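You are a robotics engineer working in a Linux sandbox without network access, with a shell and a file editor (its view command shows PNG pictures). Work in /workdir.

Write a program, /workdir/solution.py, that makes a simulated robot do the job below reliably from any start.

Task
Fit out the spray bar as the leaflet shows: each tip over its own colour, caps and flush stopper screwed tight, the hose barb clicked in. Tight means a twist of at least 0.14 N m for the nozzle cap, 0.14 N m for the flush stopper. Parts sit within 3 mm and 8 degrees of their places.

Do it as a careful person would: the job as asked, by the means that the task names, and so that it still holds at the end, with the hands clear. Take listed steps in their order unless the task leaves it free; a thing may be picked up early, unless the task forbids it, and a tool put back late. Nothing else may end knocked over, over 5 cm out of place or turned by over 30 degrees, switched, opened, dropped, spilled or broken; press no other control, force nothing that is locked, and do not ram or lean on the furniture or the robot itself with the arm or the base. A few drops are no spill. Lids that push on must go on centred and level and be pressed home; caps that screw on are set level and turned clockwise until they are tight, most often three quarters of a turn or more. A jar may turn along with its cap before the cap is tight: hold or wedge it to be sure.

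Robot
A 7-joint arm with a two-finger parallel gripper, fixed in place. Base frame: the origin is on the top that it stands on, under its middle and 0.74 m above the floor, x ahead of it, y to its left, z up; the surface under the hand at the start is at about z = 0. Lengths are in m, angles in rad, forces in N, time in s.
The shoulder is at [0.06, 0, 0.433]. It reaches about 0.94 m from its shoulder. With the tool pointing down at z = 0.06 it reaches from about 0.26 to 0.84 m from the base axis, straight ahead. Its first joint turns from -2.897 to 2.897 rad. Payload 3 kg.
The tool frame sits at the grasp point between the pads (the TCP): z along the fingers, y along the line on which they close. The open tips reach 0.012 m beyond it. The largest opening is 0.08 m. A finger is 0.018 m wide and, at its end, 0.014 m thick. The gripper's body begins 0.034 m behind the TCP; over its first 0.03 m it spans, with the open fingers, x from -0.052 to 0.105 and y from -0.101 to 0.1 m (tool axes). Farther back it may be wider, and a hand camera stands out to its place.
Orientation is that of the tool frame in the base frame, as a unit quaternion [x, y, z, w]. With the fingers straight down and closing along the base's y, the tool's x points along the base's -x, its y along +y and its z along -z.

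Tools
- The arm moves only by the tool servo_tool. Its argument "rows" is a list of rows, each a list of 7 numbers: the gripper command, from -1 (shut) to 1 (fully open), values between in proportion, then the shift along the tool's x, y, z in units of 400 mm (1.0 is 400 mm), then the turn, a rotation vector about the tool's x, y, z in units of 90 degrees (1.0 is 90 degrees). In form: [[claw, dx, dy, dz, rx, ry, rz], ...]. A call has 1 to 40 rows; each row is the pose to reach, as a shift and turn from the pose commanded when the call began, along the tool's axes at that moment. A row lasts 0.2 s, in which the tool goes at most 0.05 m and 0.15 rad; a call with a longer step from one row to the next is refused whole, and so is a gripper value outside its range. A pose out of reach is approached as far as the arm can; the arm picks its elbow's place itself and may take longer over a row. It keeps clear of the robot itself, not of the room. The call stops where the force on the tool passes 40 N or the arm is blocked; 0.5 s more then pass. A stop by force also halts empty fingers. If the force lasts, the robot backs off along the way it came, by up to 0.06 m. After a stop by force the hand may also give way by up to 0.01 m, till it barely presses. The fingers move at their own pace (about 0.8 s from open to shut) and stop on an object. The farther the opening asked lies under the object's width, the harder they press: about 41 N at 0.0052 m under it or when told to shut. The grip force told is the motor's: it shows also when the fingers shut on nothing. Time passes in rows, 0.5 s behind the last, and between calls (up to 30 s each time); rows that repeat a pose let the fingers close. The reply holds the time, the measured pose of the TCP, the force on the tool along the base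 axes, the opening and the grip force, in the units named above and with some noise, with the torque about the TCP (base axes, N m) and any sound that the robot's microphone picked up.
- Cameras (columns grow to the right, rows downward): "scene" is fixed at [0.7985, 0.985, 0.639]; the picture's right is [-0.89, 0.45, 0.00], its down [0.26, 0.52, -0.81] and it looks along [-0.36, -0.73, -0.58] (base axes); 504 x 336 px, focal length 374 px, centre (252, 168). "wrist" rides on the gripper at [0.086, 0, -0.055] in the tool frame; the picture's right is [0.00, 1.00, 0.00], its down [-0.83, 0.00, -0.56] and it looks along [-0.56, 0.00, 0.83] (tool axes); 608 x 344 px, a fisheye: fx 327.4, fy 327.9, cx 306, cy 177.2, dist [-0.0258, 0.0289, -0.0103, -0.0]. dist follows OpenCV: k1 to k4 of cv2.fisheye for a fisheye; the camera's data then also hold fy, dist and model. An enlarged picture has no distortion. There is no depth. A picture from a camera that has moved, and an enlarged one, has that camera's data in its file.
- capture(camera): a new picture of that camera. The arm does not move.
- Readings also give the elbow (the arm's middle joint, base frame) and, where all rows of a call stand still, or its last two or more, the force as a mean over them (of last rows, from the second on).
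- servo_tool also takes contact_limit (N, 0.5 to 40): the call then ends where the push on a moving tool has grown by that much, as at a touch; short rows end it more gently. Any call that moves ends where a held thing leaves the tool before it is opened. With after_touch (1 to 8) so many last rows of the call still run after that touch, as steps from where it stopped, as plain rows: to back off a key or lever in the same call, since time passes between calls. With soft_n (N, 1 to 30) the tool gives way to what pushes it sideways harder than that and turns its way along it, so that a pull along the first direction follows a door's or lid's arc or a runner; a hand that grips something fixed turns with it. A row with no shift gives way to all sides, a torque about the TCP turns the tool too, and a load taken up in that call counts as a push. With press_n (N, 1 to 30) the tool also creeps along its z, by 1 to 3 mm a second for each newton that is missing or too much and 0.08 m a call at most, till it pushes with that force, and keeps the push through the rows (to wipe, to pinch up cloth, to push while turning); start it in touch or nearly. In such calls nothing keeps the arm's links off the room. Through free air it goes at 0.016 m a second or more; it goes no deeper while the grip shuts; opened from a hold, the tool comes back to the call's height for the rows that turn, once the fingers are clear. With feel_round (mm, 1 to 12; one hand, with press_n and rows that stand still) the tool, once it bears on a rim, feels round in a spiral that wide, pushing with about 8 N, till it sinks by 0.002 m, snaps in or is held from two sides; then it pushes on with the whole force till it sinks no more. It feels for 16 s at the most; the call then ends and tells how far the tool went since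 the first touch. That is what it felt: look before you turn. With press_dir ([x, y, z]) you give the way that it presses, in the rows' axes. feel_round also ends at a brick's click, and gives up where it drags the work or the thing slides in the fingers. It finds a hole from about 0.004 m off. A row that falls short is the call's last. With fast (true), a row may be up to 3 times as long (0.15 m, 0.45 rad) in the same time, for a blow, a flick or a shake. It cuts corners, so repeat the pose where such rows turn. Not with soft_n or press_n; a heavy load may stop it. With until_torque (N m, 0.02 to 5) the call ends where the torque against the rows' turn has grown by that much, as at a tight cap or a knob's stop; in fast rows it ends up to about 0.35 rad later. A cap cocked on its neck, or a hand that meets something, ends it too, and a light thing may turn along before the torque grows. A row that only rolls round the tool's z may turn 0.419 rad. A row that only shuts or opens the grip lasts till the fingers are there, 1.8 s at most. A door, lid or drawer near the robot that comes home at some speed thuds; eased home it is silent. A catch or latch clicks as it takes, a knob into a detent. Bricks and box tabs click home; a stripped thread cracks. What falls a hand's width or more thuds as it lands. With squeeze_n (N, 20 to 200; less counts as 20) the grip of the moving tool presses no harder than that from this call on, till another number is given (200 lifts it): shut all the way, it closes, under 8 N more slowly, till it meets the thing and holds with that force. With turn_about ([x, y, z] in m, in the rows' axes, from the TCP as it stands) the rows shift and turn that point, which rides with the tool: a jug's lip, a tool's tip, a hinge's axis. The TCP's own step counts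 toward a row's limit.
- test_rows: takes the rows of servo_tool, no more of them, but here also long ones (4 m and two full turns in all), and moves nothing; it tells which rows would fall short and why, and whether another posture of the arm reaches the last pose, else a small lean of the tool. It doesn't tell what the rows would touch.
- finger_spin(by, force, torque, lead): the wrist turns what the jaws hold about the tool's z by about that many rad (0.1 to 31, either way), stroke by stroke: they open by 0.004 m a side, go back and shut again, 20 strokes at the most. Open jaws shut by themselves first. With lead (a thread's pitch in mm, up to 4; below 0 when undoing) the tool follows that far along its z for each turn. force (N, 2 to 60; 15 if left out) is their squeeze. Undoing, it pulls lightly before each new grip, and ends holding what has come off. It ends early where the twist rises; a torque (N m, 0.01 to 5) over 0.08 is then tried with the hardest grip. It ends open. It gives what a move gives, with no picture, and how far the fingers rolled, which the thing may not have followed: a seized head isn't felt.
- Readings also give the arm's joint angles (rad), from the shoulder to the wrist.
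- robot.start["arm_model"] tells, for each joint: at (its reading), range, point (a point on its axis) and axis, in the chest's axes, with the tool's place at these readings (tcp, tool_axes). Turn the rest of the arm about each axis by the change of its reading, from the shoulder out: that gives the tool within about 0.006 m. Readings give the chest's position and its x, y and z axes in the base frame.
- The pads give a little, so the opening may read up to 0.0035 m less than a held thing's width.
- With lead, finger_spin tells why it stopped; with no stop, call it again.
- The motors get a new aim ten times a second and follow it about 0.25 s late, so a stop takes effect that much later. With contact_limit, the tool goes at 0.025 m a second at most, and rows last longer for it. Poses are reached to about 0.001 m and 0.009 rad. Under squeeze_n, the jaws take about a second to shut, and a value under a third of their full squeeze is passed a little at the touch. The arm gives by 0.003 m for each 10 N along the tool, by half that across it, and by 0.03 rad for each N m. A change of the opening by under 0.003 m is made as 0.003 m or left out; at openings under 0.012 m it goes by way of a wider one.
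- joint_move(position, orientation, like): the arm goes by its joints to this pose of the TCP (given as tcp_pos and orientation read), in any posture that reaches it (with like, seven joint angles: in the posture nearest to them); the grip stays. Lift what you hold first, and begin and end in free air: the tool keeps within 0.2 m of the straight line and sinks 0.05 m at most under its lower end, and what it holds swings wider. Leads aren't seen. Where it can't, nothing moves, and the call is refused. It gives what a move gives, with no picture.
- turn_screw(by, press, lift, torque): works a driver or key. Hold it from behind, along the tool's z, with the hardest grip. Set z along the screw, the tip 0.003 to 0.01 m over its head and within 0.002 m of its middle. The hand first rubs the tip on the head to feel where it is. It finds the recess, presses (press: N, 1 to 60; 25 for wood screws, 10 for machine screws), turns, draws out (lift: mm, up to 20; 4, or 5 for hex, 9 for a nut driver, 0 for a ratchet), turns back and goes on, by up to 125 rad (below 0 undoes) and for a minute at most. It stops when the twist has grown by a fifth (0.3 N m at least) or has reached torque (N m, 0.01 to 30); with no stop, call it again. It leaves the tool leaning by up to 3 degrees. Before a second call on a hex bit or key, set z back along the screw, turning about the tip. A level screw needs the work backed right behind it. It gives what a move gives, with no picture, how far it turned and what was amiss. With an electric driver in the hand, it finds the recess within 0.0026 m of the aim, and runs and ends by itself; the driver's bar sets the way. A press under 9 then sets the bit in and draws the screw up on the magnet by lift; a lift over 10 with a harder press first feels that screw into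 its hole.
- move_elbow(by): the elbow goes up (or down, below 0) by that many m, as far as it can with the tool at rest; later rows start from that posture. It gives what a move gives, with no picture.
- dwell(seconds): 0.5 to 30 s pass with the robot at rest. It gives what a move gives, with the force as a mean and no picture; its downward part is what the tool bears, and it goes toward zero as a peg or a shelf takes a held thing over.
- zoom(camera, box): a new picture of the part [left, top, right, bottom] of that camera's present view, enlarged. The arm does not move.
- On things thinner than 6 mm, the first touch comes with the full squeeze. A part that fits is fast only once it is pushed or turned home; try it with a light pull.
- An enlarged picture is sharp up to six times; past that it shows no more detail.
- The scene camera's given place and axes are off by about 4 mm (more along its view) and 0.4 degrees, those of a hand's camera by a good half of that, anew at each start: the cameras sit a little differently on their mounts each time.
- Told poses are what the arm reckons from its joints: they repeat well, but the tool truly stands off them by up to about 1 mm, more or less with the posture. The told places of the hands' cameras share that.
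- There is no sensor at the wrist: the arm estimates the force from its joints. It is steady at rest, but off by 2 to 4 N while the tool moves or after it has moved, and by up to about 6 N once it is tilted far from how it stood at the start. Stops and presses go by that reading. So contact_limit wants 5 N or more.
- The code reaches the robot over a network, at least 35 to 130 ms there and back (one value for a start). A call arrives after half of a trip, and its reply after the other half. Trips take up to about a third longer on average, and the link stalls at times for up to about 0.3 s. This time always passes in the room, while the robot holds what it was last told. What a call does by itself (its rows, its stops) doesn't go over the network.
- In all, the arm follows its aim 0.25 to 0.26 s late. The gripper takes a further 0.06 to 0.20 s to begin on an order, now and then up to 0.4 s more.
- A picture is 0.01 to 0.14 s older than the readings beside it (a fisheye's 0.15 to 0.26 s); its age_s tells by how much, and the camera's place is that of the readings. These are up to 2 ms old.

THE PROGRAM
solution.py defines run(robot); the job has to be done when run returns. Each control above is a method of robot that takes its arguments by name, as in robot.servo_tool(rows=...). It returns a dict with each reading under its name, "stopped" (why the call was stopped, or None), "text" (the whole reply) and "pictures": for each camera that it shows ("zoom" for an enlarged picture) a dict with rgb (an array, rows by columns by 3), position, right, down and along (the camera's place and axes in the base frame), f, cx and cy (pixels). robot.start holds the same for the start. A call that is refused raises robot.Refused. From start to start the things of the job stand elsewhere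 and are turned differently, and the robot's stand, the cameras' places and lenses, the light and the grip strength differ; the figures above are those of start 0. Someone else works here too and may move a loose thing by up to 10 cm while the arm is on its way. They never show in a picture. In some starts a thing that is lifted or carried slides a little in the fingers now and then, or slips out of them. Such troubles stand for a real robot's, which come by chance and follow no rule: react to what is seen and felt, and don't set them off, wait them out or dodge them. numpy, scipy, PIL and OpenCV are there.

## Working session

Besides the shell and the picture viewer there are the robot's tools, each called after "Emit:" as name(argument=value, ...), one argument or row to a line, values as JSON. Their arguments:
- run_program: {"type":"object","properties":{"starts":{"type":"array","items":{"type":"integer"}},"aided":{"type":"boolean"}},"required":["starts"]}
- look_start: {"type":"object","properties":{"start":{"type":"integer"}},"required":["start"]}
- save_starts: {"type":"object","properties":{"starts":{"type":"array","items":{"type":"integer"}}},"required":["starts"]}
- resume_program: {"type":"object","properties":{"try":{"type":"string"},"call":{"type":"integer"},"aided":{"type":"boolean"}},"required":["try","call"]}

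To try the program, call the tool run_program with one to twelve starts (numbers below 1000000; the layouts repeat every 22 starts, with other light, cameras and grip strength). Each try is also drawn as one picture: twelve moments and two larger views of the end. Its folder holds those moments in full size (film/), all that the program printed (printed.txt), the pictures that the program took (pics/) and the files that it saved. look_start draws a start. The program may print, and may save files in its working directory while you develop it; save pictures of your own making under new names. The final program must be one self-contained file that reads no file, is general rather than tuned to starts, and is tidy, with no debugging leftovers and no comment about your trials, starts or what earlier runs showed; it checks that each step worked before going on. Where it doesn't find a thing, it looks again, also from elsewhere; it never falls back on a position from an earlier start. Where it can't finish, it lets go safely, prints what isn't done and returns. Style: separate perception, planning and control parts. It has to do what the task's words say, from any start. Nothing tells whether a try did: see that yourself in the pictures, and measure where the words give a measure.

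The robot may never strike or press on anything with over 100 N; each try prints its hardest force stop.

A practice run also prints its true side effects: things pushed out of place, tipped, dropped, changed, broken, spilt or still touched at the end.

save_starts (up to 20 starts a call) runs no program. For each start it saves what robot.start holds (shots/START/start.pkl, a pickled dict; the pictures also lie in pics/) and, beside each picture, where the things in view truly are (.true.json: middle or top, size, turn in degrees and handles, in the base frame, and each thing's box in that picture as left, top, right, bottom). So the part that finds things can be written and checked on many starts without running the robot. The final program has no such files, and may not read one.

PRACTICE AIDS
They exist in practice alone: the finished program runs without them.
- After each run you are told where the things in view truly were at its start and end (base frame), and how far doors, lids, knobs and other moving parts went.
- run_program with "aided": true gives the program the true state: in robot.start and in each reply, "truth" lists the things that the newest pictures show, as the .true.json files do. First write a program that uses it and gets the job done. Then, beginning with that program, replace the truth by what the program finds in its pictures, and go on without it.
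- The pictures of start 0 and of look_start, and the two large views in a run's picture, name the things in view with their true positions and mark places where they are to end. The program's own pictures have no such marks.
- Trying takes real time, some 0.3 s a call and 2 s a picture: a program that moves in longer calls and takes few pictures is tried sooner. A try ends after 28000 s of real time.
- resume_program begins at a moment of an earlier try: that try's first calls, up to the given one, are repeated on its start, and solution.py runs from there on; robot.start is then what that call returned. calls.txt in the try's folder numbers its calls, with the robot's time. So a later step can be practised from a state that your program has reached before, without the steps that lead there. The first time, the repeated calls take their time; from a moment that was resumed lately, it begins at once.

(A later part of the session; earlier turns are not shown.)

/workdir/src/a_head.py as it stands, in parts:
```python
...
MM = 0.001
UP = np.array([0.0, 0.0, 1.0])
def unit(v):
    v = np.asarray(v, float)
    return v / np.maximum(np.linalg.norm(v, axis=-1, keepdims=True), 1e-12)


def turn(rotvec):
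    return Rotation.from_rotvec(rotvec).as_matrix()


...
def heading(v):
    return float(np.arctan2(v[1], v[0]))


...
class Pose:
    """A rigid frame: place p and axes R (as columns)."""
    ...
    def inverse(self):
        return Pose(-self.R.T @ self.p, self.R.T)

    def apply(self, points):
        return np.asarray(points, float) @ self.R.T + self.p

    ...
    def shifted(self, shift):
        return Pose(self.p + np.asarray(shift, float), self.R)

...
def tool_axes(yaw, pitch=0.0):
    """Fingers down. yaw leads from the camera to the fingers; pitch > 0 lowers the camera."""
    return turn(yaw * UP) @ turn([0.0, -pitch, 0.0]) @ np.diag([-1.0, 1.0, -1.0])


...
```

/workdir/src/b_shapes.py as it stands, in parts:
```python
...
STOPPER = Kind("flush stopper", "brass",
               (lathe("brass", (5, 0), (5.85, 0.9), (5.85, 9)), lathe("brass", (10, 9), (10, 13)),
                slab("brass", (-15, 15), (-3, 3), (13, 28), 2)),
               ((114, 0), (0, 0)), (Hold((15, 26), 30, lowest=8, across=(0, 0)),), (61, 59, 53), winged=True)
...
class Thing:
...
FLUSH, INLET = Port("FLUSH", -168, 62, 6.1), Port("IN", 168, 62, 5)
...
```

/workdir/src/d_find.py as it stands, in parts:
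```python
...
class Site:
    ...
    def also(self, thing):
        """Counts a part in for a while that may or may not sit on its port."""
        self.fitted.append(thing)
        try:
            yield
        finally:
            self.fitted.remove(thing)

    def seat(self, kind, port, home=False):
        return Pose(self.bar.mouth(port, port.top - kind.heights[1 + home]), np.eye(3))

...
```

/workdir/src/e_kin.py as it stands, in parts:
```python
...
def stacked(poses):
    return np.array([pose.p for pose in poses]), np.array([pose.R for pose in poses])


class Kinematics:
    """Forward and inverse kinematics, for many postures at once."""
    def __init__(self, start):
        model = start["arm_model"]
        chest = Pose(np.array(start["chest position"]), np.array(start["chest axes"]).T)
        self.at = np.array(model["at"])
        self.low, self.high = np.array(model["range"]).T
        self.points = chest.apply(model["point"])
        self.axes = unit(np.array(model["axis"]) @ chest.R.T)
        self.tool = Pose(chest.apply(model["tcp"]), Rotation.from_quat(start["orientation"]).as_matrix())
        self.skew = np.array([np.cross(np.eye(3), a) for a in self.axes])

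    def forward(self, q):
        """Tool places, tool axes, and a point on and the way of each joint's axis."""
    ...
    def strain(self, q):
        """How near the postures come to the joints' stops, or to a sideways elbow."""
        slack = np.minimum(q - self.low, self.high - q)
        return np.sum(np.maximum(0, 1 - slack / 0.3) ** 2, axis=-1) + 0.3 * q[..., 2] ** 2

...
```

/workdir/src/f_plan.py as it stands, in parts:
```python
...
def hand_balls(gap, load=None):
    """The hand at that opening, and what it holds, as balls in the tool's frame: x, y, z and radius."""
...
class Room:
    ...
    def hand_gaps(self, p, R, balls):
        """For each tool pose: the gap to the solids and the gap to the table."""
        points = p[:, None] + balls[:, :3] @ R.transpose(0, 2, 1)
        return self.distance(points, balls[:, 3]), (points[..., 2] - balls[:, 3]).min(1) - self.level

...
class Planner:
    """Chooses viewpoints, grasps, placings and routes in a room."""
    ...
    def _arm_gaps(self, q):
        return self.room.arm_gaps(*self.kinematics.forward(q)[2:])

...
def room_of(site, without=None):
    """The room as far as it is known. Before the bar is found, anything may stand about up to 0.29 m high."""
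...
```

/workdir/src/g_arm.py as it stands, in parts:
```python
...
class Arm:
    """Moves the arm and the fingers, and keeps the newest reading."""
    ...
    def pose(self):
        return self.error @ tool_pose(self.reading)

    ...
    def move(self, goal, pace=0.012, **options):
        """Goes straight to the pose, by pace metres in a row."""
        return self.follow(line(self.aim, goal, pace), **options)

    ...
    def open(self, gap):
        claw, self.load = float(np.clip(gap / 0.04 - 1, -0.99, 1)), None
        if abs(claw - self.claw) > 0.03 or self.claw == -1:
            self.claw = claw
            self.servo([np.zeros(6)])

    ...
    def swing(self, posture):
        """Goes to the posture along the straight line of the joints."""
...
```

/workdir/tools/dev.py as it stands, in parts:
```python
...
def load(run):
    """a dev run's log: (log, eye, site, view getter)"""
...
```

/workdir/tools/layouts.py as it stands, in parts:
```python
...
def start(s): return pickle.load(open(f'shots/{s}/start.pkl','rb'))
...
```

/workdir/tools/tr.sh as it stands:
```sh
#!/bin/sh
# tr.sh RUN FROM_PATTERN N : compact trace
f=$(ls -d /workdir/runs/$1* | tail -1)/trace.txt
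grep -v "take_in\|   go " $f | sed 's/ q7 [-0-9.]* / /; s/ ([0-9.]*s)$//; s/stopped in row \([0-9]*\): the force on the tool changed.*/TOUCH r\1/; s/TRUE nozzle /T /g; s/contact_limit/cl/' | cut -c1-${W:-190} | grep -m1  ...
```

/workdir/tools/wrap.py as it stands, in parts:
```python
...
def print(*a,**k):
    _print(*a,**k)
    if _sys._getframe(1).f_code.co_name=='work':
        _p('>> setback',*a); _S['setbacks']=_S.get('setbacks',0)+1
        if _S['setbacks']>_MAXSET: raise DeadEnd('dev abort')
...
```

Emit:
resume_program(
  try="027_start123",
  call=184,
)

```text
start 123: the program ran to its end; ended at 378 s after 12 calls; force stops 1, the hardest at 50 N; side effects: sb strainer0 is still touched; sb tip2 is still touched; picture: runs/030_start123/film.png
truly, at the start (base frame, m): nozzle strainer middle [0.862, -0.213, 0.017], turned 60.0 degrees; rubber seal middle [0.77, -0.195, 0.017], turned -180.0 degrees; green nozzle tip middle [0.216, -0.178, 0.008], turned 91.0 degrees; nozzle strainer middle [0.489, -0.153, 0.017], turned -69.0 degrees; rubber seal middle [0.72, -0.195, 0.017], turned -180.0 degrees; purple nozzle tip middle [0.298, -0.134, 0.008], turned -54.0 degrees; nozzle strainer middle [0.442, -0.337, 0.022], turned -104.0 degrees; rubber seal middle [0.67, -0.195, 0.017], turned -180.0 degrees; yellow nozzle tip middle [0.336, -0.251, 0.008], turned 176.0 degrees; nozzle cap middle [0.208, -0.296, 0.01], turned -61.0 degrees; nozzle cap middle [0.29, -0.353, 0.01], turned -42.0 degrees; nozzle cap middle [0.16, -0.39, 0.01], turned -60.0 degrees; hose barb middle [0.289, -0.264, 0.009], turned -91.0 degrees; flush stopper middle [0.425, -0.176, 0.008], turned -107.0 degrees
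truly, at the end (base frame, m): green nozzle tip middle [0.216, -0.178, 0.008], turned 91.0 degrees; purple nozzle tip middle [0.298, -0.134, 0.008], turned -54.0 degrees; yellow nozzle tip middle [0.312, -0.215, 0.089], turned -176.0 degrees; nozzle cap middle [0.208, -0.296, 0.01], turned -61.0 degrees; nozzle cap middle [0.29, -0.353, 0.01], turned -42.0 degrees; nozzle cap middle [0.16, -0.39, 0.01], turned -60.0 degrees; hose barb middle [0.289, -0.264, 0.009], turned -91.0 degrees; flush stopper middle [0.425, -0.176, 0.008], turned -107.0 degrees; orange nozzle tip middle [0.087, -0.265, 0.019], turned 180.0 degrees; leaflet middle [0.5, -0.546, 0.133], turned -179.0 degrees
(array([[ 0.29606198, -0.13709983,  0.09390769]]), array([[[ 0.16908804,  0.98528325,  0.02502731],
        [ 0.97280849, -0.17091744,  0.15630405],
        [ 0.15828126, -0.00208231, -0.98739196]]])) [ 0.2966 -0.1368  0.0937] [[ 0.16773304  0.98552335  0.02469391]
 [ 0.97303213 -0.1695265   0.15642702]
 [ 0.15834855 -0.00220991 -0.98738098]]
[-0.367  0.372  0.038  2.787  1.499  0.143 -0.089] 347.2
quarter dt 1.80 dq 0.74 [-0.443  0.374  0.021  2.787  0.745  0.143 -0.033] [0.3232, -0.1588, 0.093] None
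quarter dt 2.00 dq 0.74 [-0.51   0.372 -0.003  2.789  0.01   0.145 -0.003] [0.3388, -0.1579, 0.0934] None
quarter dt 1.80 dq 0.75 [-0.569  0.368 -0.031  2.791 -0.716  0.143  0.026] [0.3321, -0.144, 0.0943] None
quarter dt 1.80 dq 0.78 [-0.639  0.37  -0.058  2.789 -1.503  0.14   0.11 ] [0.2987, -0.1313, 0.0944] None
half dt 2.90 dq 1.51 [-0.536  0.372  0.014  2.789 -0.016  0.14   0.017] [0.3391, -0.1576, 0.0934] None
half dt 2.80 dq 1.52 [-0.368  0.374  0.044  2.787  1.501  0.136 -0.089] [0.2964, -0.1374, 0.0938] None
up dt 1.30 dq 0.30 [-0.38   0.222  0.054  2.487  1.477  0.286 -0.068] [0.5084, -0.1773, 0.2073] None
high dt 4.90 dq 2.97 [-0.634  0.22  -0.068  2.491 -1.491  0.283  0.098] [0.4428, -0.2917, 0.2072] None
high back dt 4.80 dq 2.99 [-0.394  0.222  0.066  2.487  1.492  0.288 -0.086] [0.508, -0.1773, 0.2068] None
down dt 1.30 dq 0.30 [-0.367  0.37   0.035  2.789  1.503  0.145 -0.093] [0.295, -0.1372, 0.0941] None
whole dt 3.90 dq 2.99 [-0.595  0.372 -0.122  2.81  -0.981  0.155  0.22 ] [0.2935, -0.1596, 0.0904] the force on the tool passed its limit at 50 N (th
```

```bash
cd /workdir && ls runs/030_start123 runs/030_start123/film; cat runs/030_start123/calls.txt | tail -14
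```

```text
runs/030_start123:
calls.txt
film
film.png
pics
printed.txt
solution.py

runs/030_start123/film:
00_347s.png
01_347s.png
02_347s.png
03_368s.png
04_368s.png
05_368s.png
06_368s.png
07_368s.png
08_368s.png
09_378s.png
10_378s.png
11_378s.png
183 346.8 s joint_move
184 347.2 s zoom
185 348.6 s servo_tool
186 350.4 s joint_move
187 352.4 s joint_move
188 354.2 s joint_move
189 356.0 s joint_move
190 358.9 s joint_move
191 361.7 s joint_move
192 363.0 s joint_move
193 367.9 s joint_move
194 372.7 s joint_move
195 374.0 s joint_move
196 377.9 s joint_move
```

View /workdir/runs/030_start123/film.png

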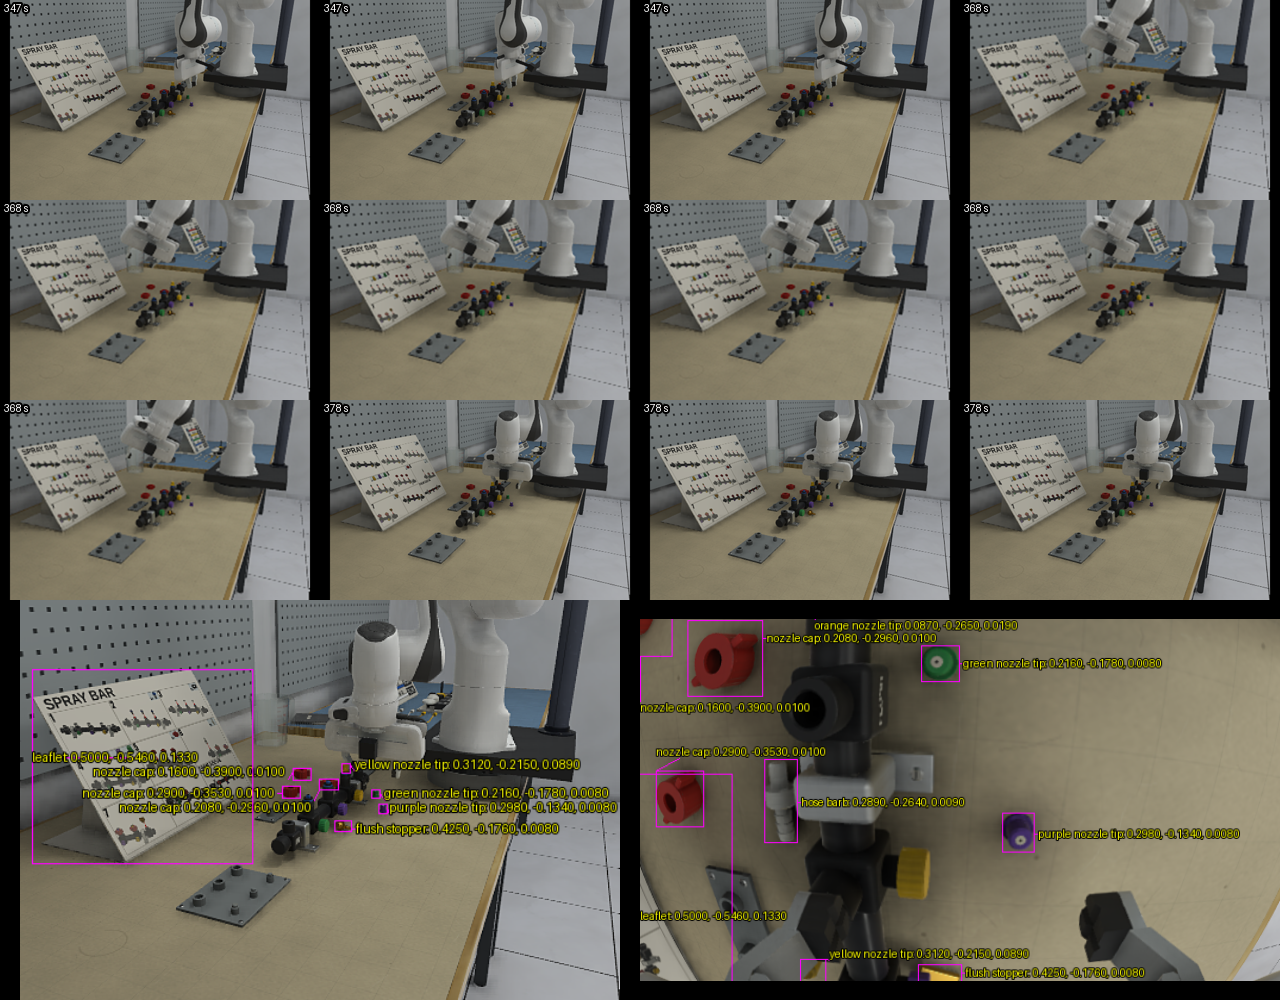

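```bash
cd /workdir && export PYTHONPATH=$PYTHONPATH:. && cat > /tmp/b.py <<'E'
exec(open('tools/dev.py').read())
G,eye,site,V=load('027_start123'); v=V(63); kin=Kinematics(G['start']); q0=G['views'][63]['q']
q1=np.array([-0.6571,0.3706,-0.041,2.7889,-1.4919,0.1439,0.0996]); room=room_of(site)
for name in('sync','own'):
    print(name)
    for s in np.linspace(0,3,21):
        q=q0+np.clip(q1-q0,-s,s) if name=='own' else q0+(q1-q0)*s/3
        p,R=kin.forward(q)[:2]
        print('q5 %.2f'%q[4],p[0],'gap narrow %.1f open %.1f'%tuple(1000*room.hand_gaps(p,R,hand_balls(g))[0][0] for g in(0.0194,0.08)))
E
python /tmp/b.py
```

```text
sync
q5 1.50 [ 0.2958 -0.137   0.0939] gap narrow 30.0 open 30.0
q5 1.35 [ 0.3015 -0.1435  0.0939] gap narrow 30.0 open 30.0
q5 1.20 [ 0.3072 -0.149   0.0938] gap narrow 30.0 open 30.0
q5 1.05 [ 0.3129 -0.1534  0.0938] gap narrow 28.8 open 28.8
q5 0.90 [ 0.3183 -0.1568  0.0938] gap narrow 27.5 open 27.5
q5 0.75 [ 0.3233 -0.1591  0.0937] gap narrow 23.4 open 24.0
q5 0.60 [ 0.3278 -0.1606  0.0937] gap narrow 19.6 open 16.8
q5 0.45 [ 0.3318 -0.1611  0.0937] gap narrow 18.2 open 9.4
q5 0.31 [ 0.3351 -0.1608  0.0937] gap narrow 18.8 open 3.8
q5 0.16 [ 0.3375 -0.1597  0.0937] gap narrow 20.7 open -1.7
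q5 0.01 [ 0.3391 -0.158   0.0938] gap narrow 23.2 open -0.0
q5 -0.14 [ 0.3398 -0.1558  0.0938] gap narrow 24.9 open 2.6
q5 -0.29 [ 0.3394 -0.1531  0.0938] gap narrow 26.2 open 3.7
q5 -0.44 [ 0.338  -0.1501  0.0938] gap narrow 26.8 open 6.9
q5 -0.59 [ 0.3355 -0.147   0.0938] gap narrow 27.6 open 9.0
q5 -0.74 [ 0.3319 -0.1438  0.0938] gap narrow 28.7 open 10.8
q5 -0.89 [ 0.3273 -0.1407  0.0938] gap narrow 28.7 open 14.3
q5 -1.04 [ 0.3216 -0.1378  0.0939] gap narrow 30.0 open 17.0
q5 -1.19 [ 0.3149 -0.1352  0.0939] gap narrow 30.0 open 20.3
q5 -1.34 [ 0.3073 -0.133   0.094 ] gap narrow 30.0 open 23.6
q5 -1.49 [ 0.2989 -0.1314  0.094 ] gap narrow 30.0 open 26.7
own
q5 1.50 [ 0.2958 -0.137   0.0939] gap narrow 30.0 open 30.0
q5 1.35 [ 0.2619 -0.1971  0.0956] gap narrow 14.3 open -2.0
q5 1.20 [ 0.2403 -0.2267  0.0954] gap narrow 20.0 open 18.2
q5 1.05 [ 0.2486 -0.2289  0.0952] gap narrow 19.9 open 8.9
q5 0.90 [ 0.2572 -0.2298  0.095 ] gap narrow 15.7 open 2.6
q5 0.75 [ 0.2657 -0.2294  0.0948] gap narrow 10.1 open -2.8
q5 0.60 [ 0.2742 -0.2277  0.0946] gap narrow 4.0 open -3.7
q5 0.45 [ 0.2822 -0.2248  0.0944] gap narrow -3.4 open 1.4
q5 0.30 [ 0.2898 -0.2207  0.0943] gap narrow -2.1 open 7.3
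q5 0.15 [ 0.2967 -0.2155  0.0941] gap narrow -4.5 open 16.5
q5 0.00 [ 0.3027 -0.2093  0.094 ] gap narrow -0.3 open 24.1
q5 -0.15 [ 0.3077 -0.2023  0.0938] gap narrow -4.1 open 19.7
q5 -0.30 [ 0.3116 -0.1947  0.0938] gap narrow -2.9 open 10.4
q5 -0.45 [ 0.3143 -0.1865  0.0937] gap narrow -3.5 open 3.6
q5 -0.60 [ 0.3158 -0.1781  0.0937] gap narrow 3.7 open -3.0
q5 -0.75 [ 0.316  -0.1695  0.0936] gap narrow 10.1 open -1.5
q5 -0.90 [ 0.3149 -0.161   0.0937] gap narrow 16.2 open -3.9
q5 -1.05 [ 0.3126 -0.1527  0.0937] gap narrow 22.1 open 2.0
q5 -1.20 [ 0.309  -0.1449  0.0938] gap narrow 28.4 open 10.0
q5 -1.35 [ 0.3044 -0.1376  0.0939] gap narrow 30.0 open 17.4
q5 -1.49 [ 0.2989 -0.1314  0.094 ] gap narrow 30.0 open 26.7
```

```bash
cd /workdir && grep -H "joint .*stopped" runs/02[3-7]_*/trace.txt | cut -c1-230 | head -20
```

```text
runs/023_start91/trace.txt:     #240 joint 0  t444 [445.  125.9 132.7] F [1.7, 0.1, 2.8] Mz -0.11 gap 0.0 q7 1.098 qerr0.04 ['stopped: the held thing left the tool; the commanded pose is now the measured one'] (4.0s)
runs/024_start105/trace.txt:     #134 joint 0  t294 [474.3 421.1 184.6] F [0.0, 1.2, 0.5] Mz -0.08 gap 0.0 q7 -1.552 qerr1.34 ['heard: thud', 'stopped: the held thing left the tool; the commanded pose is now the measured one'] (1.
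runs/027_start123/trace.txt:     #185 joint 0  t351 [ 309.8 -196.   107. ] F [-0.3, -1.1, 0.4] Mz -0.01 gap 20.1 q7 0.162 qerr0.98 ['stopped: the force on the tool passed its limit at 52 N (the readings are from after the stop); t
runs/027_start128/trace.txt:     #97 joint 0  t184 [ 612.4 -146.2  123.1] F [-0.1, -0.7, -0.6] Mz 0.16 gap 0.0 q7 -1.789 qerr0.11 ['stopped: the held thing left the tool; the commanded pose is now the measured one'] (1.4s)
```

```bash
cd /workdir && export PYTHONPATH=$PYTHONPATH:. && n=$(grep -n "#134 joint" runs/024_start105/trace.txt | cut -d: -f1); sed -n "$((n-5)),$((n+7))p" runs/024_start105/trace.txt | cut -c1-200; python - <<'E'
exec(open('tools/dev.py').read())
G,eye,site,V=load('024_start105')
for n,v in enumerate(G['views']):
    if 128<v['call']<142: print(n,v['call'],v['q'],v['tool'][0])
E
cat > solution.py <<'E'
def run(robot):
    print(robot.start["text"])
E
```

```text
     #131 servo 5  t290 [475.8 413.9  73.2] F [0.1, 0.9, -0.2] Mz -0.05 gap 16.6 q7 -1.789   (1.6s)
     #132 view 33
   in hand <hose barb [474.8 417.1  64.6] fl55.2 tilt87 yaw-73 m0.61> moved [-3.   0.2  4.5] [-0.   2.5  0.2] (1.0s)
>> put [589.1 284.8  48.6] IN
     #133 joint 0  t293 [475.6 414.2 193.1] F [0.6, 0.8, 0.5] Mz -0.07 gap 16.6 q7 -1.628 qerr0.03  (2.4s)
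     #134 joint 0  t294 [474.3 421.1 184.6] F [0.0, 1.2, 0.5] Mz -0.08 gap 0.0 q7 -1.552 qerr1.34 ['heard: thud', 'stopped: the held thing left the tool; the commanded pose is now the measured one'] (
  ! go Setback stopped on the way: the held thing left the tool; the commanded pose is now the measured one
  ! put Setback stopped on the way: the held thing left the tool; the commanded pose is now the measured one
>> setback hose barb, IN: stopped on the way: the held thing left the tool; the commanded pose is now the measured one
>> scan [0.4743 0.4216 0.1853]
     #135 servo 1  t296 [474.9 420.4 185.2] F [0.2, 1.5, 0.1] Mz -0.1 gap 80.0 q7 -1.552   (1.4s)
     #136 joint 0  t299 [466.9 461.4 266.6] F [-1.3, -0.9, -1.5] Mz 0.07 gap 80.0 q7 -0.604 qerr0.02  (1.7s)
   go [30] -> <way [467.3 461.5 266.2] c0.1 pitch-34 yaw100 n1 gap80> (3.2s)
33 132 [ 0.635  0.764  0.154  2.025  0.689  0.286 -1.789] [0.4759 0.4144 0.0739]
34 137 [ 0.955  0.642  0.021  1.553 -0.421  1.41  -0.604] [0.4667 0.4618 0.2672]
35 139 [ 0.66   0.613  0.     2.176 -0.017  0.513 -0.017] [0.4651 0.3147 0.0943]
36 141 [0.696 0.585 0.028 2.33  0.698 0.133 1.777] [0.4615 0.3074 0.0947]
```

Emit:
resume_program(
  try="024_start105",
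  call=134,
)

```text
start 105: the program ran to its end; ended at 295 s after 0 calls; force stops 0; side effects: none; picture: runs/031_start105/film.png
truly, at the start (base frame, m): nozzle strainer middle [0.855, 0.194, 0.017], turned 138.0 degrees; rubber seal middle [0.718, 0.442, 0.017], turned -135.0 degrees; green nozzle tip middle [0.456, 0.054, 0.008], turned 150.0 degrees; nozzle strainer middle [0.646, 0.229, 0.017], turned -58.0 degrees; rubber seal middle [0.682, 0.406, 0.017], turned -135.0 degrees; purple nozzle tip middle [0.247, -0.178, 0.008], turned -139.0 degrees; nozzle strainer middle [0.529, 0.491, 0.017], turned 117.0 degrees; rubber seal middle [0.647, 0.371, 0.017], turned -135.0 degrees; yellow nozzle tip middle [0.291, 0.09, 0.008], turned 166.0 degrees; nozzle cap middle [0.413, 0.149, 0.01], turned 44.0 degrees; nozzle cap middle [0.394, 0.019, 0.01], turned -45.0 degrees; nozzle cap middle [0.323, 0.138, 0.01], turned 84.0 degrees; hose barb middle [0.477, 0.412, 0.009], turned -73.0 degrees; flush stopper middle [0.391, -0.088, 0.008], turned 21.0 degrees
truly, at the end (base frame, m): nozzle strainer middle [0.855, 0.194, 0.017], turned 138.0 degrees; rubber seal middle [0.718, 0.442, 0.017], turned -135.0 degrees; nozzle strainer middle [0.646, 0.229, 0.017], turned -58.0 degrees; rubber seal middle [0.682, 0.406, 0.017], turned -135.0 degrees; nozzle strainer middle [0.529, 0.491, 0.017], turned 117.0 degrees; rubber seal middle [0.647, 0.371, 0.017], turned -135.0 degrees; hose barb middle [0.508, 0.308, 0.016], turned 27.0 degrees
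clock: 294.5
tcp_pos: [0.4742, 0.4211, 0.1845]
orientation: [0.805, -0.578, -0.109, -0.077]
wrist_force: [0.0, 1.2, 0.5]
moment: [-0.16, -0.02, -0.08]
finger_gap: 0.0
finger_force: 25.3
joint angles: [0.7, 0.49, 0.077, 2.122, 0.476, 0.461, -1.552]
elbow: [0.2251, 0.147, 0.673]
chest position: [0.0002, 0.0, 0.4332]
chest axes: [[1.0, 0.0, 0.0], [0.0, 1.0, 0.0], [0.0, 0.0, 1.0]]
heard: thud
stopped: the held thing left the tool; the commanded pose is now the measured one
```

```bash
cd /workdir && export PYTHONPATH=$PYTHONPATH:. && python - <<'E'
exec(open('tools/dev.py').read())
G,eye,site,V=load('024_start105'); kin=Kinematics(G['start']); q=G['views'][33]['q']; p,R=kin.forward(q)[:2]
a=kin.inverse([Pose(p[0]+0.12*UP,R[0])],q)[0][0]; print(a); print(np.array([0.7, 0.49, 0.077, 2.122, 0.476, 0.461, -1.552])-a)
E
grep -n "^13[234] " runs/024_start105/calls.txt
```

```text
[ 0.6531  0.4629  0.1106  2.1457  0.5568  0.4585 -1.6159]
[ 0.0469  0.0271 -0.0336 -0.0237 -0.0808  0.0025  0.0639]
132:132 290.4 s zoom
133:133 293.2 s joint_move
134:134 294.5 s joint_move
```

```bash
cd /workdir && export PYTHONPATH=$PYTHONPATH:. && python - <<'E'
from tools.ed import sub
sub('src/e_kin.py','''Pose(chest.apply(model["tcp"]), Rotation.from_quat(start["orientation"]).as_matrix())''','''chest @ Pose(np.array(model["tcp"]), Rotation.from_matrix(np.transpose(model["tool_axes"])).as_matrix())''')
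E
cat > /tmp/x.py <<'E'

def run(robot):
    arm=Arm(robot); arm.claw=-1.0
    arm.move(arm.pose.shifted(0.1*UP))
    cap=np.array([0.29,-0.353,0]); rad=unit(cap-[0.06,0,0]); tan=np.cross(UP,rad)
    goal=Pose(cap+0.036*tan+0.015*UP,tool_axes(heading(tan)))
    q=arm.kinematics.inverse([goal.shifted(0.2*UP)])[0][0]; print(arm.swing(q))
    print(arm.move(goal.shifted(0.05*UP)),arm.move(goal,0.004,contact_limit=8),arm.pose.p,goal.p,arm.posture)
    q=arm.posture+[-0.1,-0.8,0,0,0,0,0]
    print(arm.swing(q),arm.posture,q)
E
cat src/[a-z]_*.py /tmp/x.py > solution.py
```

```text
(no output)
```

Emit:
resume_program(
  try="027_start123",
  call=184,
)

```text
start 123: the program ran to its end; ended at 365 s after 5 calls; force stops 0; side effects: none; picture: runs/032_start123/film.png
truly, at the start (base frame, m): nozzle strainer middle [0.862, -0.213, 0.017], turned 60.0 degrees; rubber seal middle [0.77, -0.195, 0.017], turned -180.0 degrees; green nozzle tip middle [0.216, -0.178, 0.008], turned 91.0 degrees; nozzle strainer middle [0.489, -0.153, 0.017], turned -69.0 degrees; rubber seal middle [0.72, -0.195, 0.017], turned -180.0 degrees; purple nozzle tip middle [0.298, -0.134, 0.008], turned -54.0 degrees; nozzle strainer middle [0.442, -0.337, 0.022], turned -104.0 degrees; rubber seal middle [0.67, -0.195, 0.017], turned -180.0 degrees; yellow nozzle tip middle [0.336, -0.251, 0.008], turned 176.0 degrees; nozzle cap middle [0.208, -0.296, 0.01], turned -61.0 degrees; nozzle cap middle [0.29, -0.353, 0.01], turned -42.0 degrees; nozzle cap middle [0.16, -0.39, 0.01], turned -60.0 degrees; hose barb middle [0.289, -0.264, 0.009], turned -91.0 degrees; flush stopper middle [0.425, -0.176, 0.008], turned -107.0 degrees
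truly, at the end (base frame, m): rubber seal middle [0.491, -0.215, 0.081], turned 117.0 degrees; green nozzle tip middle [0.216, -0.178, 0.008], turned 91.0 degrees; nozzle strainer middle [0.491, -0.215, 0.071], turned -71.0 degrees; rubber seal middle [0.4, -0.215, 0.081], turned 104.0 degrees; purple nozzle tip middle [0.298, -0.134, 0.008], turned -54.0 degrees; nozzle strainer middle [0.4, -0.215, 0.071], turned -117.0 degrees; yellow nozzle tip middle [0.31, -0.215, 0.09], turned -154.0 degrees; nozzle cap middle [0.208, -0.296, 0.01], turned -61.0 degrees; nozzle cap middle [0.29, -0.353, 0.01], turned -42.0 degrees; nozzle cap middle [0.16, -0.39, 0.01], turned -60.0 degrees; flush stopper middle [0.425, -0.176, 0.008], turned -107.0 degrees; leaflet middle [0.5, -0.546, 0.133], turned -179.0 degrees
None
None None [ 0.3208 -0.3334  0.0149] [ 0.32016248 -0.33334739  0.015     ] [-9.010e-01  7.440e-01 -2.000e-03  2.452e+00  1.600e-02 -5.100e-02
 -1.494e+00]
None [-1.016 -0.058  0.019  2.452  0.056 -0.049 -1.525] [-1.001e+00 -5.600e-02 -2.000e-03  2.452e+00  1.600e-02 -5.100e-02
 -1.494e+00]
```

```bash
cd /workdir && sed -i 's/cap+0.036\*tan+0.015\*UP/cap+0.0285*tan-0.006*rad+0.0135*UP/' /tmp/x.py && cat src/[a-z]_*.py /tmp/x.py > solution.py
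```

```text
(no output)
```

Emit:
resume_program(
  try="027_start123",
  call=184,
)

```text
start 123: the program ran to its end; ended at 365 s after 5 calls; force stops 0; side effects: none; picture: runs/033_start123/film.png
truly, at the start (base frame, m): nozzle strainer middle [0.862, -0.213, 0.017], turned 60.0 degrees; rubber seal middle [0.77, -0.195, 0.017], turned -180.0 degrees; green nozzle tip middle [0.216, -0.178, 0.008], turned 91.0 degrees; nozzle strainer middle [0.489, -0.153, 0.017], turned -69.0 degrees; rubber seal middle [0.72, -0.195, 0.017], turned -180.0 degrees; purple nozzle tip middle [0.298, -0.134, 0.008], turned -54.0 degrees; nozzle strainer middle [0.442, -0.337, 0.022], turned -104.0 degrees; rubber seal middle [0.67, -0.195, 0.017], turned -180.0 degrees; yellow nozzle tip middle [0.336, -0.251, 0.008], turned 176.0 degrees; nozzle cap middle [0.208, -0.296, 0.01], turned -61.0 degrees; nozzle cap middle [0.29, -0.353, 0.01], turned -42.0 degrees; nozzle cap middle [0.16, -0.39, 0.01], turned -60.0 degrees; hose barb middle [0.289, -0.264, 0.009], turned -91.0 degrees; flush stopper middle [0.425, -0.176, 0.008], turned -107.0 degrees
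truly, at the end (base frame, m): rubber seal middle [0.491, -0.215, 0.081], turned 117.0 degrees; green nozzle tip middle [0.216, -0.178, 0.008], turned 91.0 degrees; nozzle strainer middle [0.491, -0.215, 0.071], turned -71.0 degrees; rubber seal middle [0.4, -0.215, 0.081], turned 104.0 degrees; purple nozzle tip middle [0.298, -0.134, 0.008], turned -54.0 degrees; nozzle strainer middle [0.4, -0.215, 0.071], turned -117.0 degrees; yellow nozzle tip middle [0.31, -0.215, 0.09], turned -154.0 degrees; nozzle cap middle [0.208, -0.296, 0.01], turned -61.0 degrees; nozzle cap middle [0.29, -0.353, 0.01], turned -42.0 degrees; nozzle cap middle [0.16, -0.39, 0.01], turned -60.0 degrees; hose barb middle [0.289, -0.264, 0.009], turned -91.0 degrees; flush stopper middle [0.425, -0.176, 0.008], turned -107.0 degrees; leaflet middle [0.5, -0.546, 0.133], turned -179.0 degrees
None
None None [ 0.3105 -0.3325  0.0133] [ 0.31060319 -0.33241461  0.0135    ] [-0.93   0.745  0.007  2.471  0.026 -0.075 -1.527]
None [-0.977 -0.056 -0.061  2.473 -0.065 -0.079 -1.452] [-1.03  -0.055  0.007  2.471  0.026 -0.075 -1.527]
```

```bash
cd /workdir && export PYTHONPATH=$PYTHONPATH:.
cat > /tmp/c.py <<'E'
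exec(open('tools/dev.py').read())
for run,n in(('027_start125',113),('027_start129',112)):
    G,eye,site,V=load(run); v=V(n); kin=Kinematics(G['start']); q0=G['views'][n]['q']; print(run,q0,v.tool.p,[ (t['name'],t['centre'],t['yaw']) for t in v.truth if 'stopper' in t['name']])
    for yaw in range(0,360,30):
        thing=Thing(STOPPER,Pose(site.seat(STOPPER,FLUSH).p,turn(np.radians(yaw)*UP)))
        with site.also(thing): pl=Planner(kin,room_of(site),q0,[])
        pose=Pose(thing.pose.p+27*MM*UP,tool_axes(np.radians(yaw)))
        out=[]
        for P in(pose,pose.shifted(0.02*UP),pose.shifted(0.045*UP)):
            g=pl.room.hand_gaps(*stacked([P]),hand_balls(0.044))[0][0]; q,ok=kin.inverse([P]); out.append('gap %.0f ik %d arm %.0f q4 %.2f q3 %.2f q6 %.2f'%(g*1000,ok[0],1000*pl._arm_gaps(q)[0],q[0,3],q[0,2],q[0,5]))
        print(yaw,*out,sep=' | ')
E
python /tmp/c.py; W=200 tools/tr.sh 027_start125 ">> screw_down" 1 | head; tail -25 runs/027_start125/trace.txt | cut -c1-200
```

```text
027_start125 [-0.651  0.714 -0.117  2.498  0.84   1.484 -0.105] [ 0.2815 -0.0331  0.1233] [('flush stopper', [0.281, -0.023, 0.072], 180.0)]
0 | gap 11 ik 0 arm -2 q4 2.98 q3 0.75 q6 -0.52 | gap 13 ik 1 arm 30 q4 2.88 q3 0.53 q6 0.22 | gap 13 ik 1 arm 12 q4 2.96 q3 0.67 q6 0.18
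30 | gap 11 ik 0 arm -2 q4 2.98 q3 0.75 q6 -0.52 | gap 21 ik 1 arm 30 q4 2.88 q3 0.53 q6 0.22 | gap 30 ik 1 arm 12 q4 2.96 q3 0.67 q6 0.18
60 | gap 11 ik 0 arm -2 q4 2.98 q3 0.75 q6 -0.52 | gap 19 ik 1 arm 30 q4 2.88 q3 0.53 q6 0.22 | gap 19 ik 1 arm 12 q4 2.96 q3 0.67 q6 0.18
90 | gap 11 ik 0 arm -2 q4 2.98 q3 0.75 q6 -0.52 | gap 21 ik 1 arm 30 q4 2.88 q3 0.53 q6 0.22 | gap 21 ik 1 arm 12 q4 2.96 q3 0.67 q6 0.18
120 | gap 11 ik 0 arm -2 q4 2.98 q3 0.75 q6 -0.52 | gap 21 ik 1 arm 30 q4 2.88 q3 0.53 q6 0.22 | gap 26 ik 1 arm 12 q4 2.96 q3 0.67 q6 0.18
150 | gap 11 ik 0 arm -2 q4 2.98 q3 0.75 q6 -0.52 | gap 21 ik 1 arm 30 q4 2.88 q3 0.53 q6 0.22 | gap 30 ik 1 arm 12 q4 2.96 q3 0.67 q6 0.18
180 | gap 11 ik 0 arm 13 q4 2.98 q3 0.39 q6 -0.35 | gap 21 ik 1 arm 30 q4 2.88 q3 0.53 q6 0.22 | gap 30 ik 1 arm 12 q4 2.96 q3 0.67 q6 0.18
210 | gap 11 ik 0 arm 30 q4 2.98 q3 -2.80 q6 0.03 | gap 21 ik 1 arm 30 q4 2.88 q3 0.54 q6 0.22 | gap 30 ik 1 arm 30 q4 2.89 q3 -0.15 q6 -0.04
240 | gap 11 ik 0 arm -2 q4 2.98 q3 0.75 q6 -0.52 | gap 18 ik 1 arm 30 q4 2.88 q3 -0.53 q6 0.22 | gap 18 ik 1 arm 30 q4 2.89 q3 0.14 q6 -0.04
270 | gap 11 ik 0 arm -2 q4 2.98 q3 0.75 q6 -0.52 | gap 20 ik 1 arm 30 q4 2.88 q3 -0.53 q6 0.22 | gap 20 ik 1 arm 16 q4 2.96 q3 -0.67 q6 0.18
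300 | gap 11 ik 0 arm -2 q4 2.98 q3 0.75 q6 -0.52 | gap 21 ik 1 arm 30 q4 2.88 q3 -0.53 q6 0.22 | gap 26 ik 1 arm 16 q4 2.96 q3 -0.67 q6 0.18
330 | gap 11 ik 0 arm -2 q4 2.98 q3 0.75 q6 -0.52 | gap 21 ik 1 arm 30 q4 2.89 q3 0.61 q6 0.26 | gap 21 ik 1 arm 12 q4 2.96 q3 0.67 q6 0.18
027_start129 [ 0.241  1.063 -0.586  2.344  1.079  2.07  -0.382] [0.2825 0.0382 0.1233] [('flush stopper', [0.281, 0.047, 0.072], -165.0)]
0 | gap 11 ik 0 arm -5 q4 2.98 q3 0.74 q6 -0.52 | gap 14 ik 1 arm 30 q4 2.87 q3 0.54 q6 0.22 | gap 14 ik 1 arm 16 q4 2.95 q3 0.66 q6 0.17
30 | gap 11 ik 0 arm -5 q4 2.98 q3 0.74 q6 -0.52 | gap 20 ik 1 arm 30 q4 2.88 q3 0.55 q6 0.23 | gap 20 ik 1 arm 16 q4 2.95 q3 0.66 q6 0.17
60 | gap 11 ik 0 arm -5 q4 2.98 q3 0.74 q6 -0.52 | gap 21 ik 1 arm 30 q4 2.88 q3 0.55 q6 0.23 | gap 30 ik 1 arm 16 q4 2.95 q3 0.66 q6 0.17
90 | gap 11 ik 0 arm -5 q4 2.98 q3 0.74 q6 -0.52 | gap 20 ik 1 arm 30 q4 2.88 q3 0.55 q6 0.23 | gap 20 ik 1 arm 16 q4 2.95 q3 0.66 q6 0.17
120 | gap 11 ik 0 arm -5 q4 2.98 q3 0.74 q6 -0.52 | gap 18 ik 1 arm 30 q4 2.88 q3 0.55 q6 0.23 | gap 18 ik 1 arm 16 q4 2.95 q3 0.66 q6 0.17
150 | gap 11 ik 0 arm -5 q4 2.98 q3 0.74 q6 -0.52 | gap 21 ik 1 arm 30 q4 2.88 q3 0.55 q6 0.23 | gap 30 ik 1 arm 16 q4 2.95 q3 0.66 q6 0.17
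180 | gap 11 ik 0 arm -5 q4 2.98 q3 0.62 q6 -0.52 | gap 21 ik 1 arm 30 q4 2.88 q3 0.55 q6 0.23 | gap 30 ik 1 arm 16 q4 2.95 q3 0.66 q6 0.17
210 | gap 11 ik 0 arm 30 q4 2.98 q3 0.12 q6 -0.34 | gap 21 ik 1 arm 30 q4 2.88 q3 0.54 q6 0.23 | gap 30 ik 1 arm 16 q4 2.95 q3 0.66 q6 0.17
240 | gap 11 ik 1 arm 3 q4 2.94 q3 2.17 q6 1.02 | gap 21 ik 1 arm 4 q4 2.98 q3 2.08 q6 0.97 | gap 30 ik 1 arm 29 q4 2.90 q3 0.12 q6 -0.03
270 | gap 11 ik 0 arm -5 q4 2.98 q3 0.74 q6 -0.52 | gap 19 ik 1 arm 30 q4 2.88 q3 -0.55 q6 0.23 | gap 19 ik 1 arm 13 q4 2.95 q3 -0.66 q6 0.17
300 | gap 11 ik 0 arm -5 q4 2.98 q3 0.74 q6 -0.52 | gap 17 ik 1 arm 30 q4 2.88 q3 -0.55 q6 0.23 | gap 17 ik 1 arm 13 q4 2.95 q3 -0.66 q6 0.17
330 | gap 11 ik 0 arm -5 q4 2.98 q3 0.74 q6 -0.52 | gap 21 ik 1 arm 19 q4 2.93 q3 0.94 q6 0.54 | gap 30 ik 1 arm 16 q4 2.96 q3 0.79 q6 0.22
>> screw_down <cap [336.1  32.1  82. ] fl72.0 tilt0 yaw-135 m0.96> first nozzle
     #249 servo 1  t479 [335.9  31.1 136.4] F [-1.1, 0.1, -0.9] Mz -0.18 gap 56.3  
  ! go Setback no free way leads there
  ! screw_down Setback no free way leads there
  ! do Setback no free way leads there
>> setback flush stopper, FLUSH: no free way leads there
>> do flush stopper FLUSH
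>> check_seat <flush stopper [281.1 -23.1  73. ] fl59.0 tilt0 yaw180 m0.99>
     #460 view 117
   fit [<view 117>] <flush stopper [281.  -23.3  71.9] fl57.8 tilt2 yaw180 m1.00> moved [-0.1 -0.2 -1. ]
   sits_right <view 117> <flush stopper [281.1 -23.1  73. ] fl59.0 tilt0 yaw180 m0.99> Site -> <flush stopper [281.1 -23.1  73. ] fl59.0 tilt0 yaw180 m1.00> (0.2s)
>> screw_down <flush stopper [281.1 -23.1  73. ] fl59.0 tilt0 yaw180 m1.00> FLUSH
  ! go Setback no free way leads there
  ! screw_down Setback no free way leads there
  ! do Setback no free way leads there
>> setback flush stopper, FLUSH: no free way leads there
>> do flush stopper FLUSH
>> check_seat <flush stopper [281.1 -23.1  73. ] fl59.0 tilt0 yaw180 m1.00>
     #461 view 118
   fit [<view 118>] <flush stopper [281.  -23.4  72. ] fl57.8 tilt2 yaw180 m1.00> moved [-0.1 -0.3 -1. ]
   sits_right <view 118> <flush stopper [281.1 -23.1  73. ] fl59.0 tilt0 yaw180 m1.00> Site -> <flush stopper [281.1 -23.1  73. ] fl59.0 tilt0 yaw180 m1.00> (0.3s)
>> screw_down <flush stopper [281.1 -23.1  73. ] fl59.0 tilt0 yaw180 m1.00> FLUSH
  ! go Setback no free way leads there
  ! screw_down Setback no free way leads there
  ! do Setback no free way leads there
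>> setback flush stopper, FLUSH: no free way leads there
     #462 servo 4 {'contact_limit': 15} t920 [282.1 -33.3 169.6] F [0.7, -2.8, 0.6] Mz 0.07 gap 37.1 q7 -0.045   (1.6s)
```

```bash
cd /workdir && export PYTHONPATH=$PYTHONPATH:. && cat > /tmp/c.py <<'E'
exec(open('tools/dev.py').read())
G,eye,site,V=load('027_start125'); v=V(113); kin=Kinematics(G['start']); q0=G['views'][113]['q']
pl=Planner(kin,room_of(site),q0,[]); rng=np.random.default_rng(0)
for z in(0.080,0.131):
    P=Pose(np.array([0.281,-0.023,z]),tool_axes(np.pi))
    seeds=rng.uniform(kin.low,kin.high,(600,7)); seeds[:,1]=np.abs(seeds[:,1]); seeds[:,3]=2.6; seeds[:,0]*=0.5; seeds[:,2]*=0.5
    q,ok=kin.inverse([P]*600,seeds); q=q[ok&(q[:,1]>0)]; q=q[np.argsort(q[:,4])]; print(z,len(q))
    last=None
    for x,g,s in zip(q,pl._arm_gaps(q),kin.strain(q)):
        if last is None or np.abs(x-last)[:6].max()>0.35: print(np.round(x,2),'arm %.0f strain %.1f'%(1000*g,s)); last=x
E
python /tmp/c.py
```

```text
0.08 331
[-0.27  0.5   0.01  2.66 -2.75  0.01 -0.65] arm 30 strain 0.4
[-0.6   0.48  0.18  2.74 -2.34  0.11 -1.25] arm 30 strain 0.0
[-2.22  1.42  0.9   2.98 -2.21  1.32 -2.35] arm -22 strain 0.9
[-0.84  0.5   0.34  2.79 -2.21  0.2  -1.46] arm 30 strain 0.1
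[-2.08  1.25  0.94  2.95 -2.14  1.15 -2.24] arm -6 strain 0.8
[-1.04  0.53  0.48  2.81 -2.14  0.28 -1.6 ] arm 30 strain 0.1
[-1.96  1.11  0.94  2.94 -2.1   1.   -2.15] arm 1 strain 0.7
[-1.19  0.57  0.59  2.83 -2.1   0.36 -1.7 ] arm 30 strain 0.2
[-1.94  1.1   0.94  2.93 -2.1   0.98 -2.15] arm 2 strain 0.7
[-1.22  0.58  0.61  2.84 -2.09  0.37 -1.71] arm 30 strain 0.2
[-1.92  1.07  0.94  2.93 -2.09  0.96 -2.13] arm 3 strain 0.7
[-1.26  0.6   0.64  2.84 -2.08  0.4  -1.74] arm 30 strain 0.2
[-1.89  1.04  0.94  2.93 -2.08  0.92 -2.11] arm 5 strain 0.7
[-1.27  0.6   0.65  2.84 -2.08  0.4  -1.74] arm 30 strain 0.3
[-1.89  1.03  0.94  2.93 -2.08  0.92 -2.11] arm 6 strain 0.7
[-1.34  0.63  0.69  2.85 -2.07  0.44 -1.78] arm 30 strain 0.3
[-1.83  0.98  0.93  2.92 -2.07  0.86 -2.07] arm 9 strain 0.6
[-1.35  0.63  0.69  2.85 -2.07  0.44 -1.78] arm 30 strain 0.3
[-1.83  0.97  0.93  2.92 -2.07  0.85 -2.07] arm 9 strain 0.6
[-1.37  0.64  0.71  2.86 -2.07  0.46 -1.8 ] arm 30 strain 0.3
[-1.81  0.96  0.92  2.91 -2.07  0.83 -2.06] arm 10 strain 0.6
[-1.4   0.66  0.73  2.86 -2.06  0.48 -1.81] arm 30 strain 0.3
[-1.75  0.9   0.9   2.91 -2.06  0.77 -2.02] arm 13 strain 0.6
[ 1.39  0.77 -0.84  2.89  2.05  0.63  1.72] arm 21 strain 0.5
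[ 1.04  0.59 -0.62  2.84  2.09  0.38  1.52] arm 30 strain 0.2
[ 0.64  0.5  -0.35  2.79  2.2   0.2   1.27] arm 30 strain 0.1
[ 0.27  0.48 -0.1   2.72  2.45  0.07  0.88] arm 30 strain 0.0
0.131 355
[-0.08  0.31 -0.14  2.71 -2.8  -0.13 -0.55] arm 30 strain 0.6
[-0.08  0.3  -0.26  2.77 -2.45 -0.11 -1.02] arm 30 strain 0.0
[-0.22  0.25 -0.23  2.86 -2.06 -0.06 -1.52] arm 30 strain 0.2
[-0.65  0.23  0.15  2.93 -1.86  0.03 -1.79] arm 22 strain 0.4
[-1.06  0.25  0.51  2.95 -1.81  0.13 -1.89] arm 15 strain 0.6
[-1.41  0.32  0.82  2.97 -1.78  0.24 -1.96] arm 10 strain 0.8
[ 1.32  0.36 -0.91  2.98  1.78  0.29  1.79] arm 13 strain 0.9
[ 0.88  0.26 -0.54  2.95  1.8   0.13  1.69] arm 17 strain 0.6
[ 0.52  0.23 -0.21  2.93  1.85  0.05  1.6 ] arm 21 strain 0.4
[ 0.14  0.24  0.13  2.89  1.97 -0.03  1.43] arm 30 strain 0.3
[-0.11  0.29  0.27  2.79  2.32 -0.1   0.97] arm 30 strain 0.1
[-0.13  0.31  0.18  2.72  2.68 -0.13  0.5 ] arm 30 strain 0.2
```

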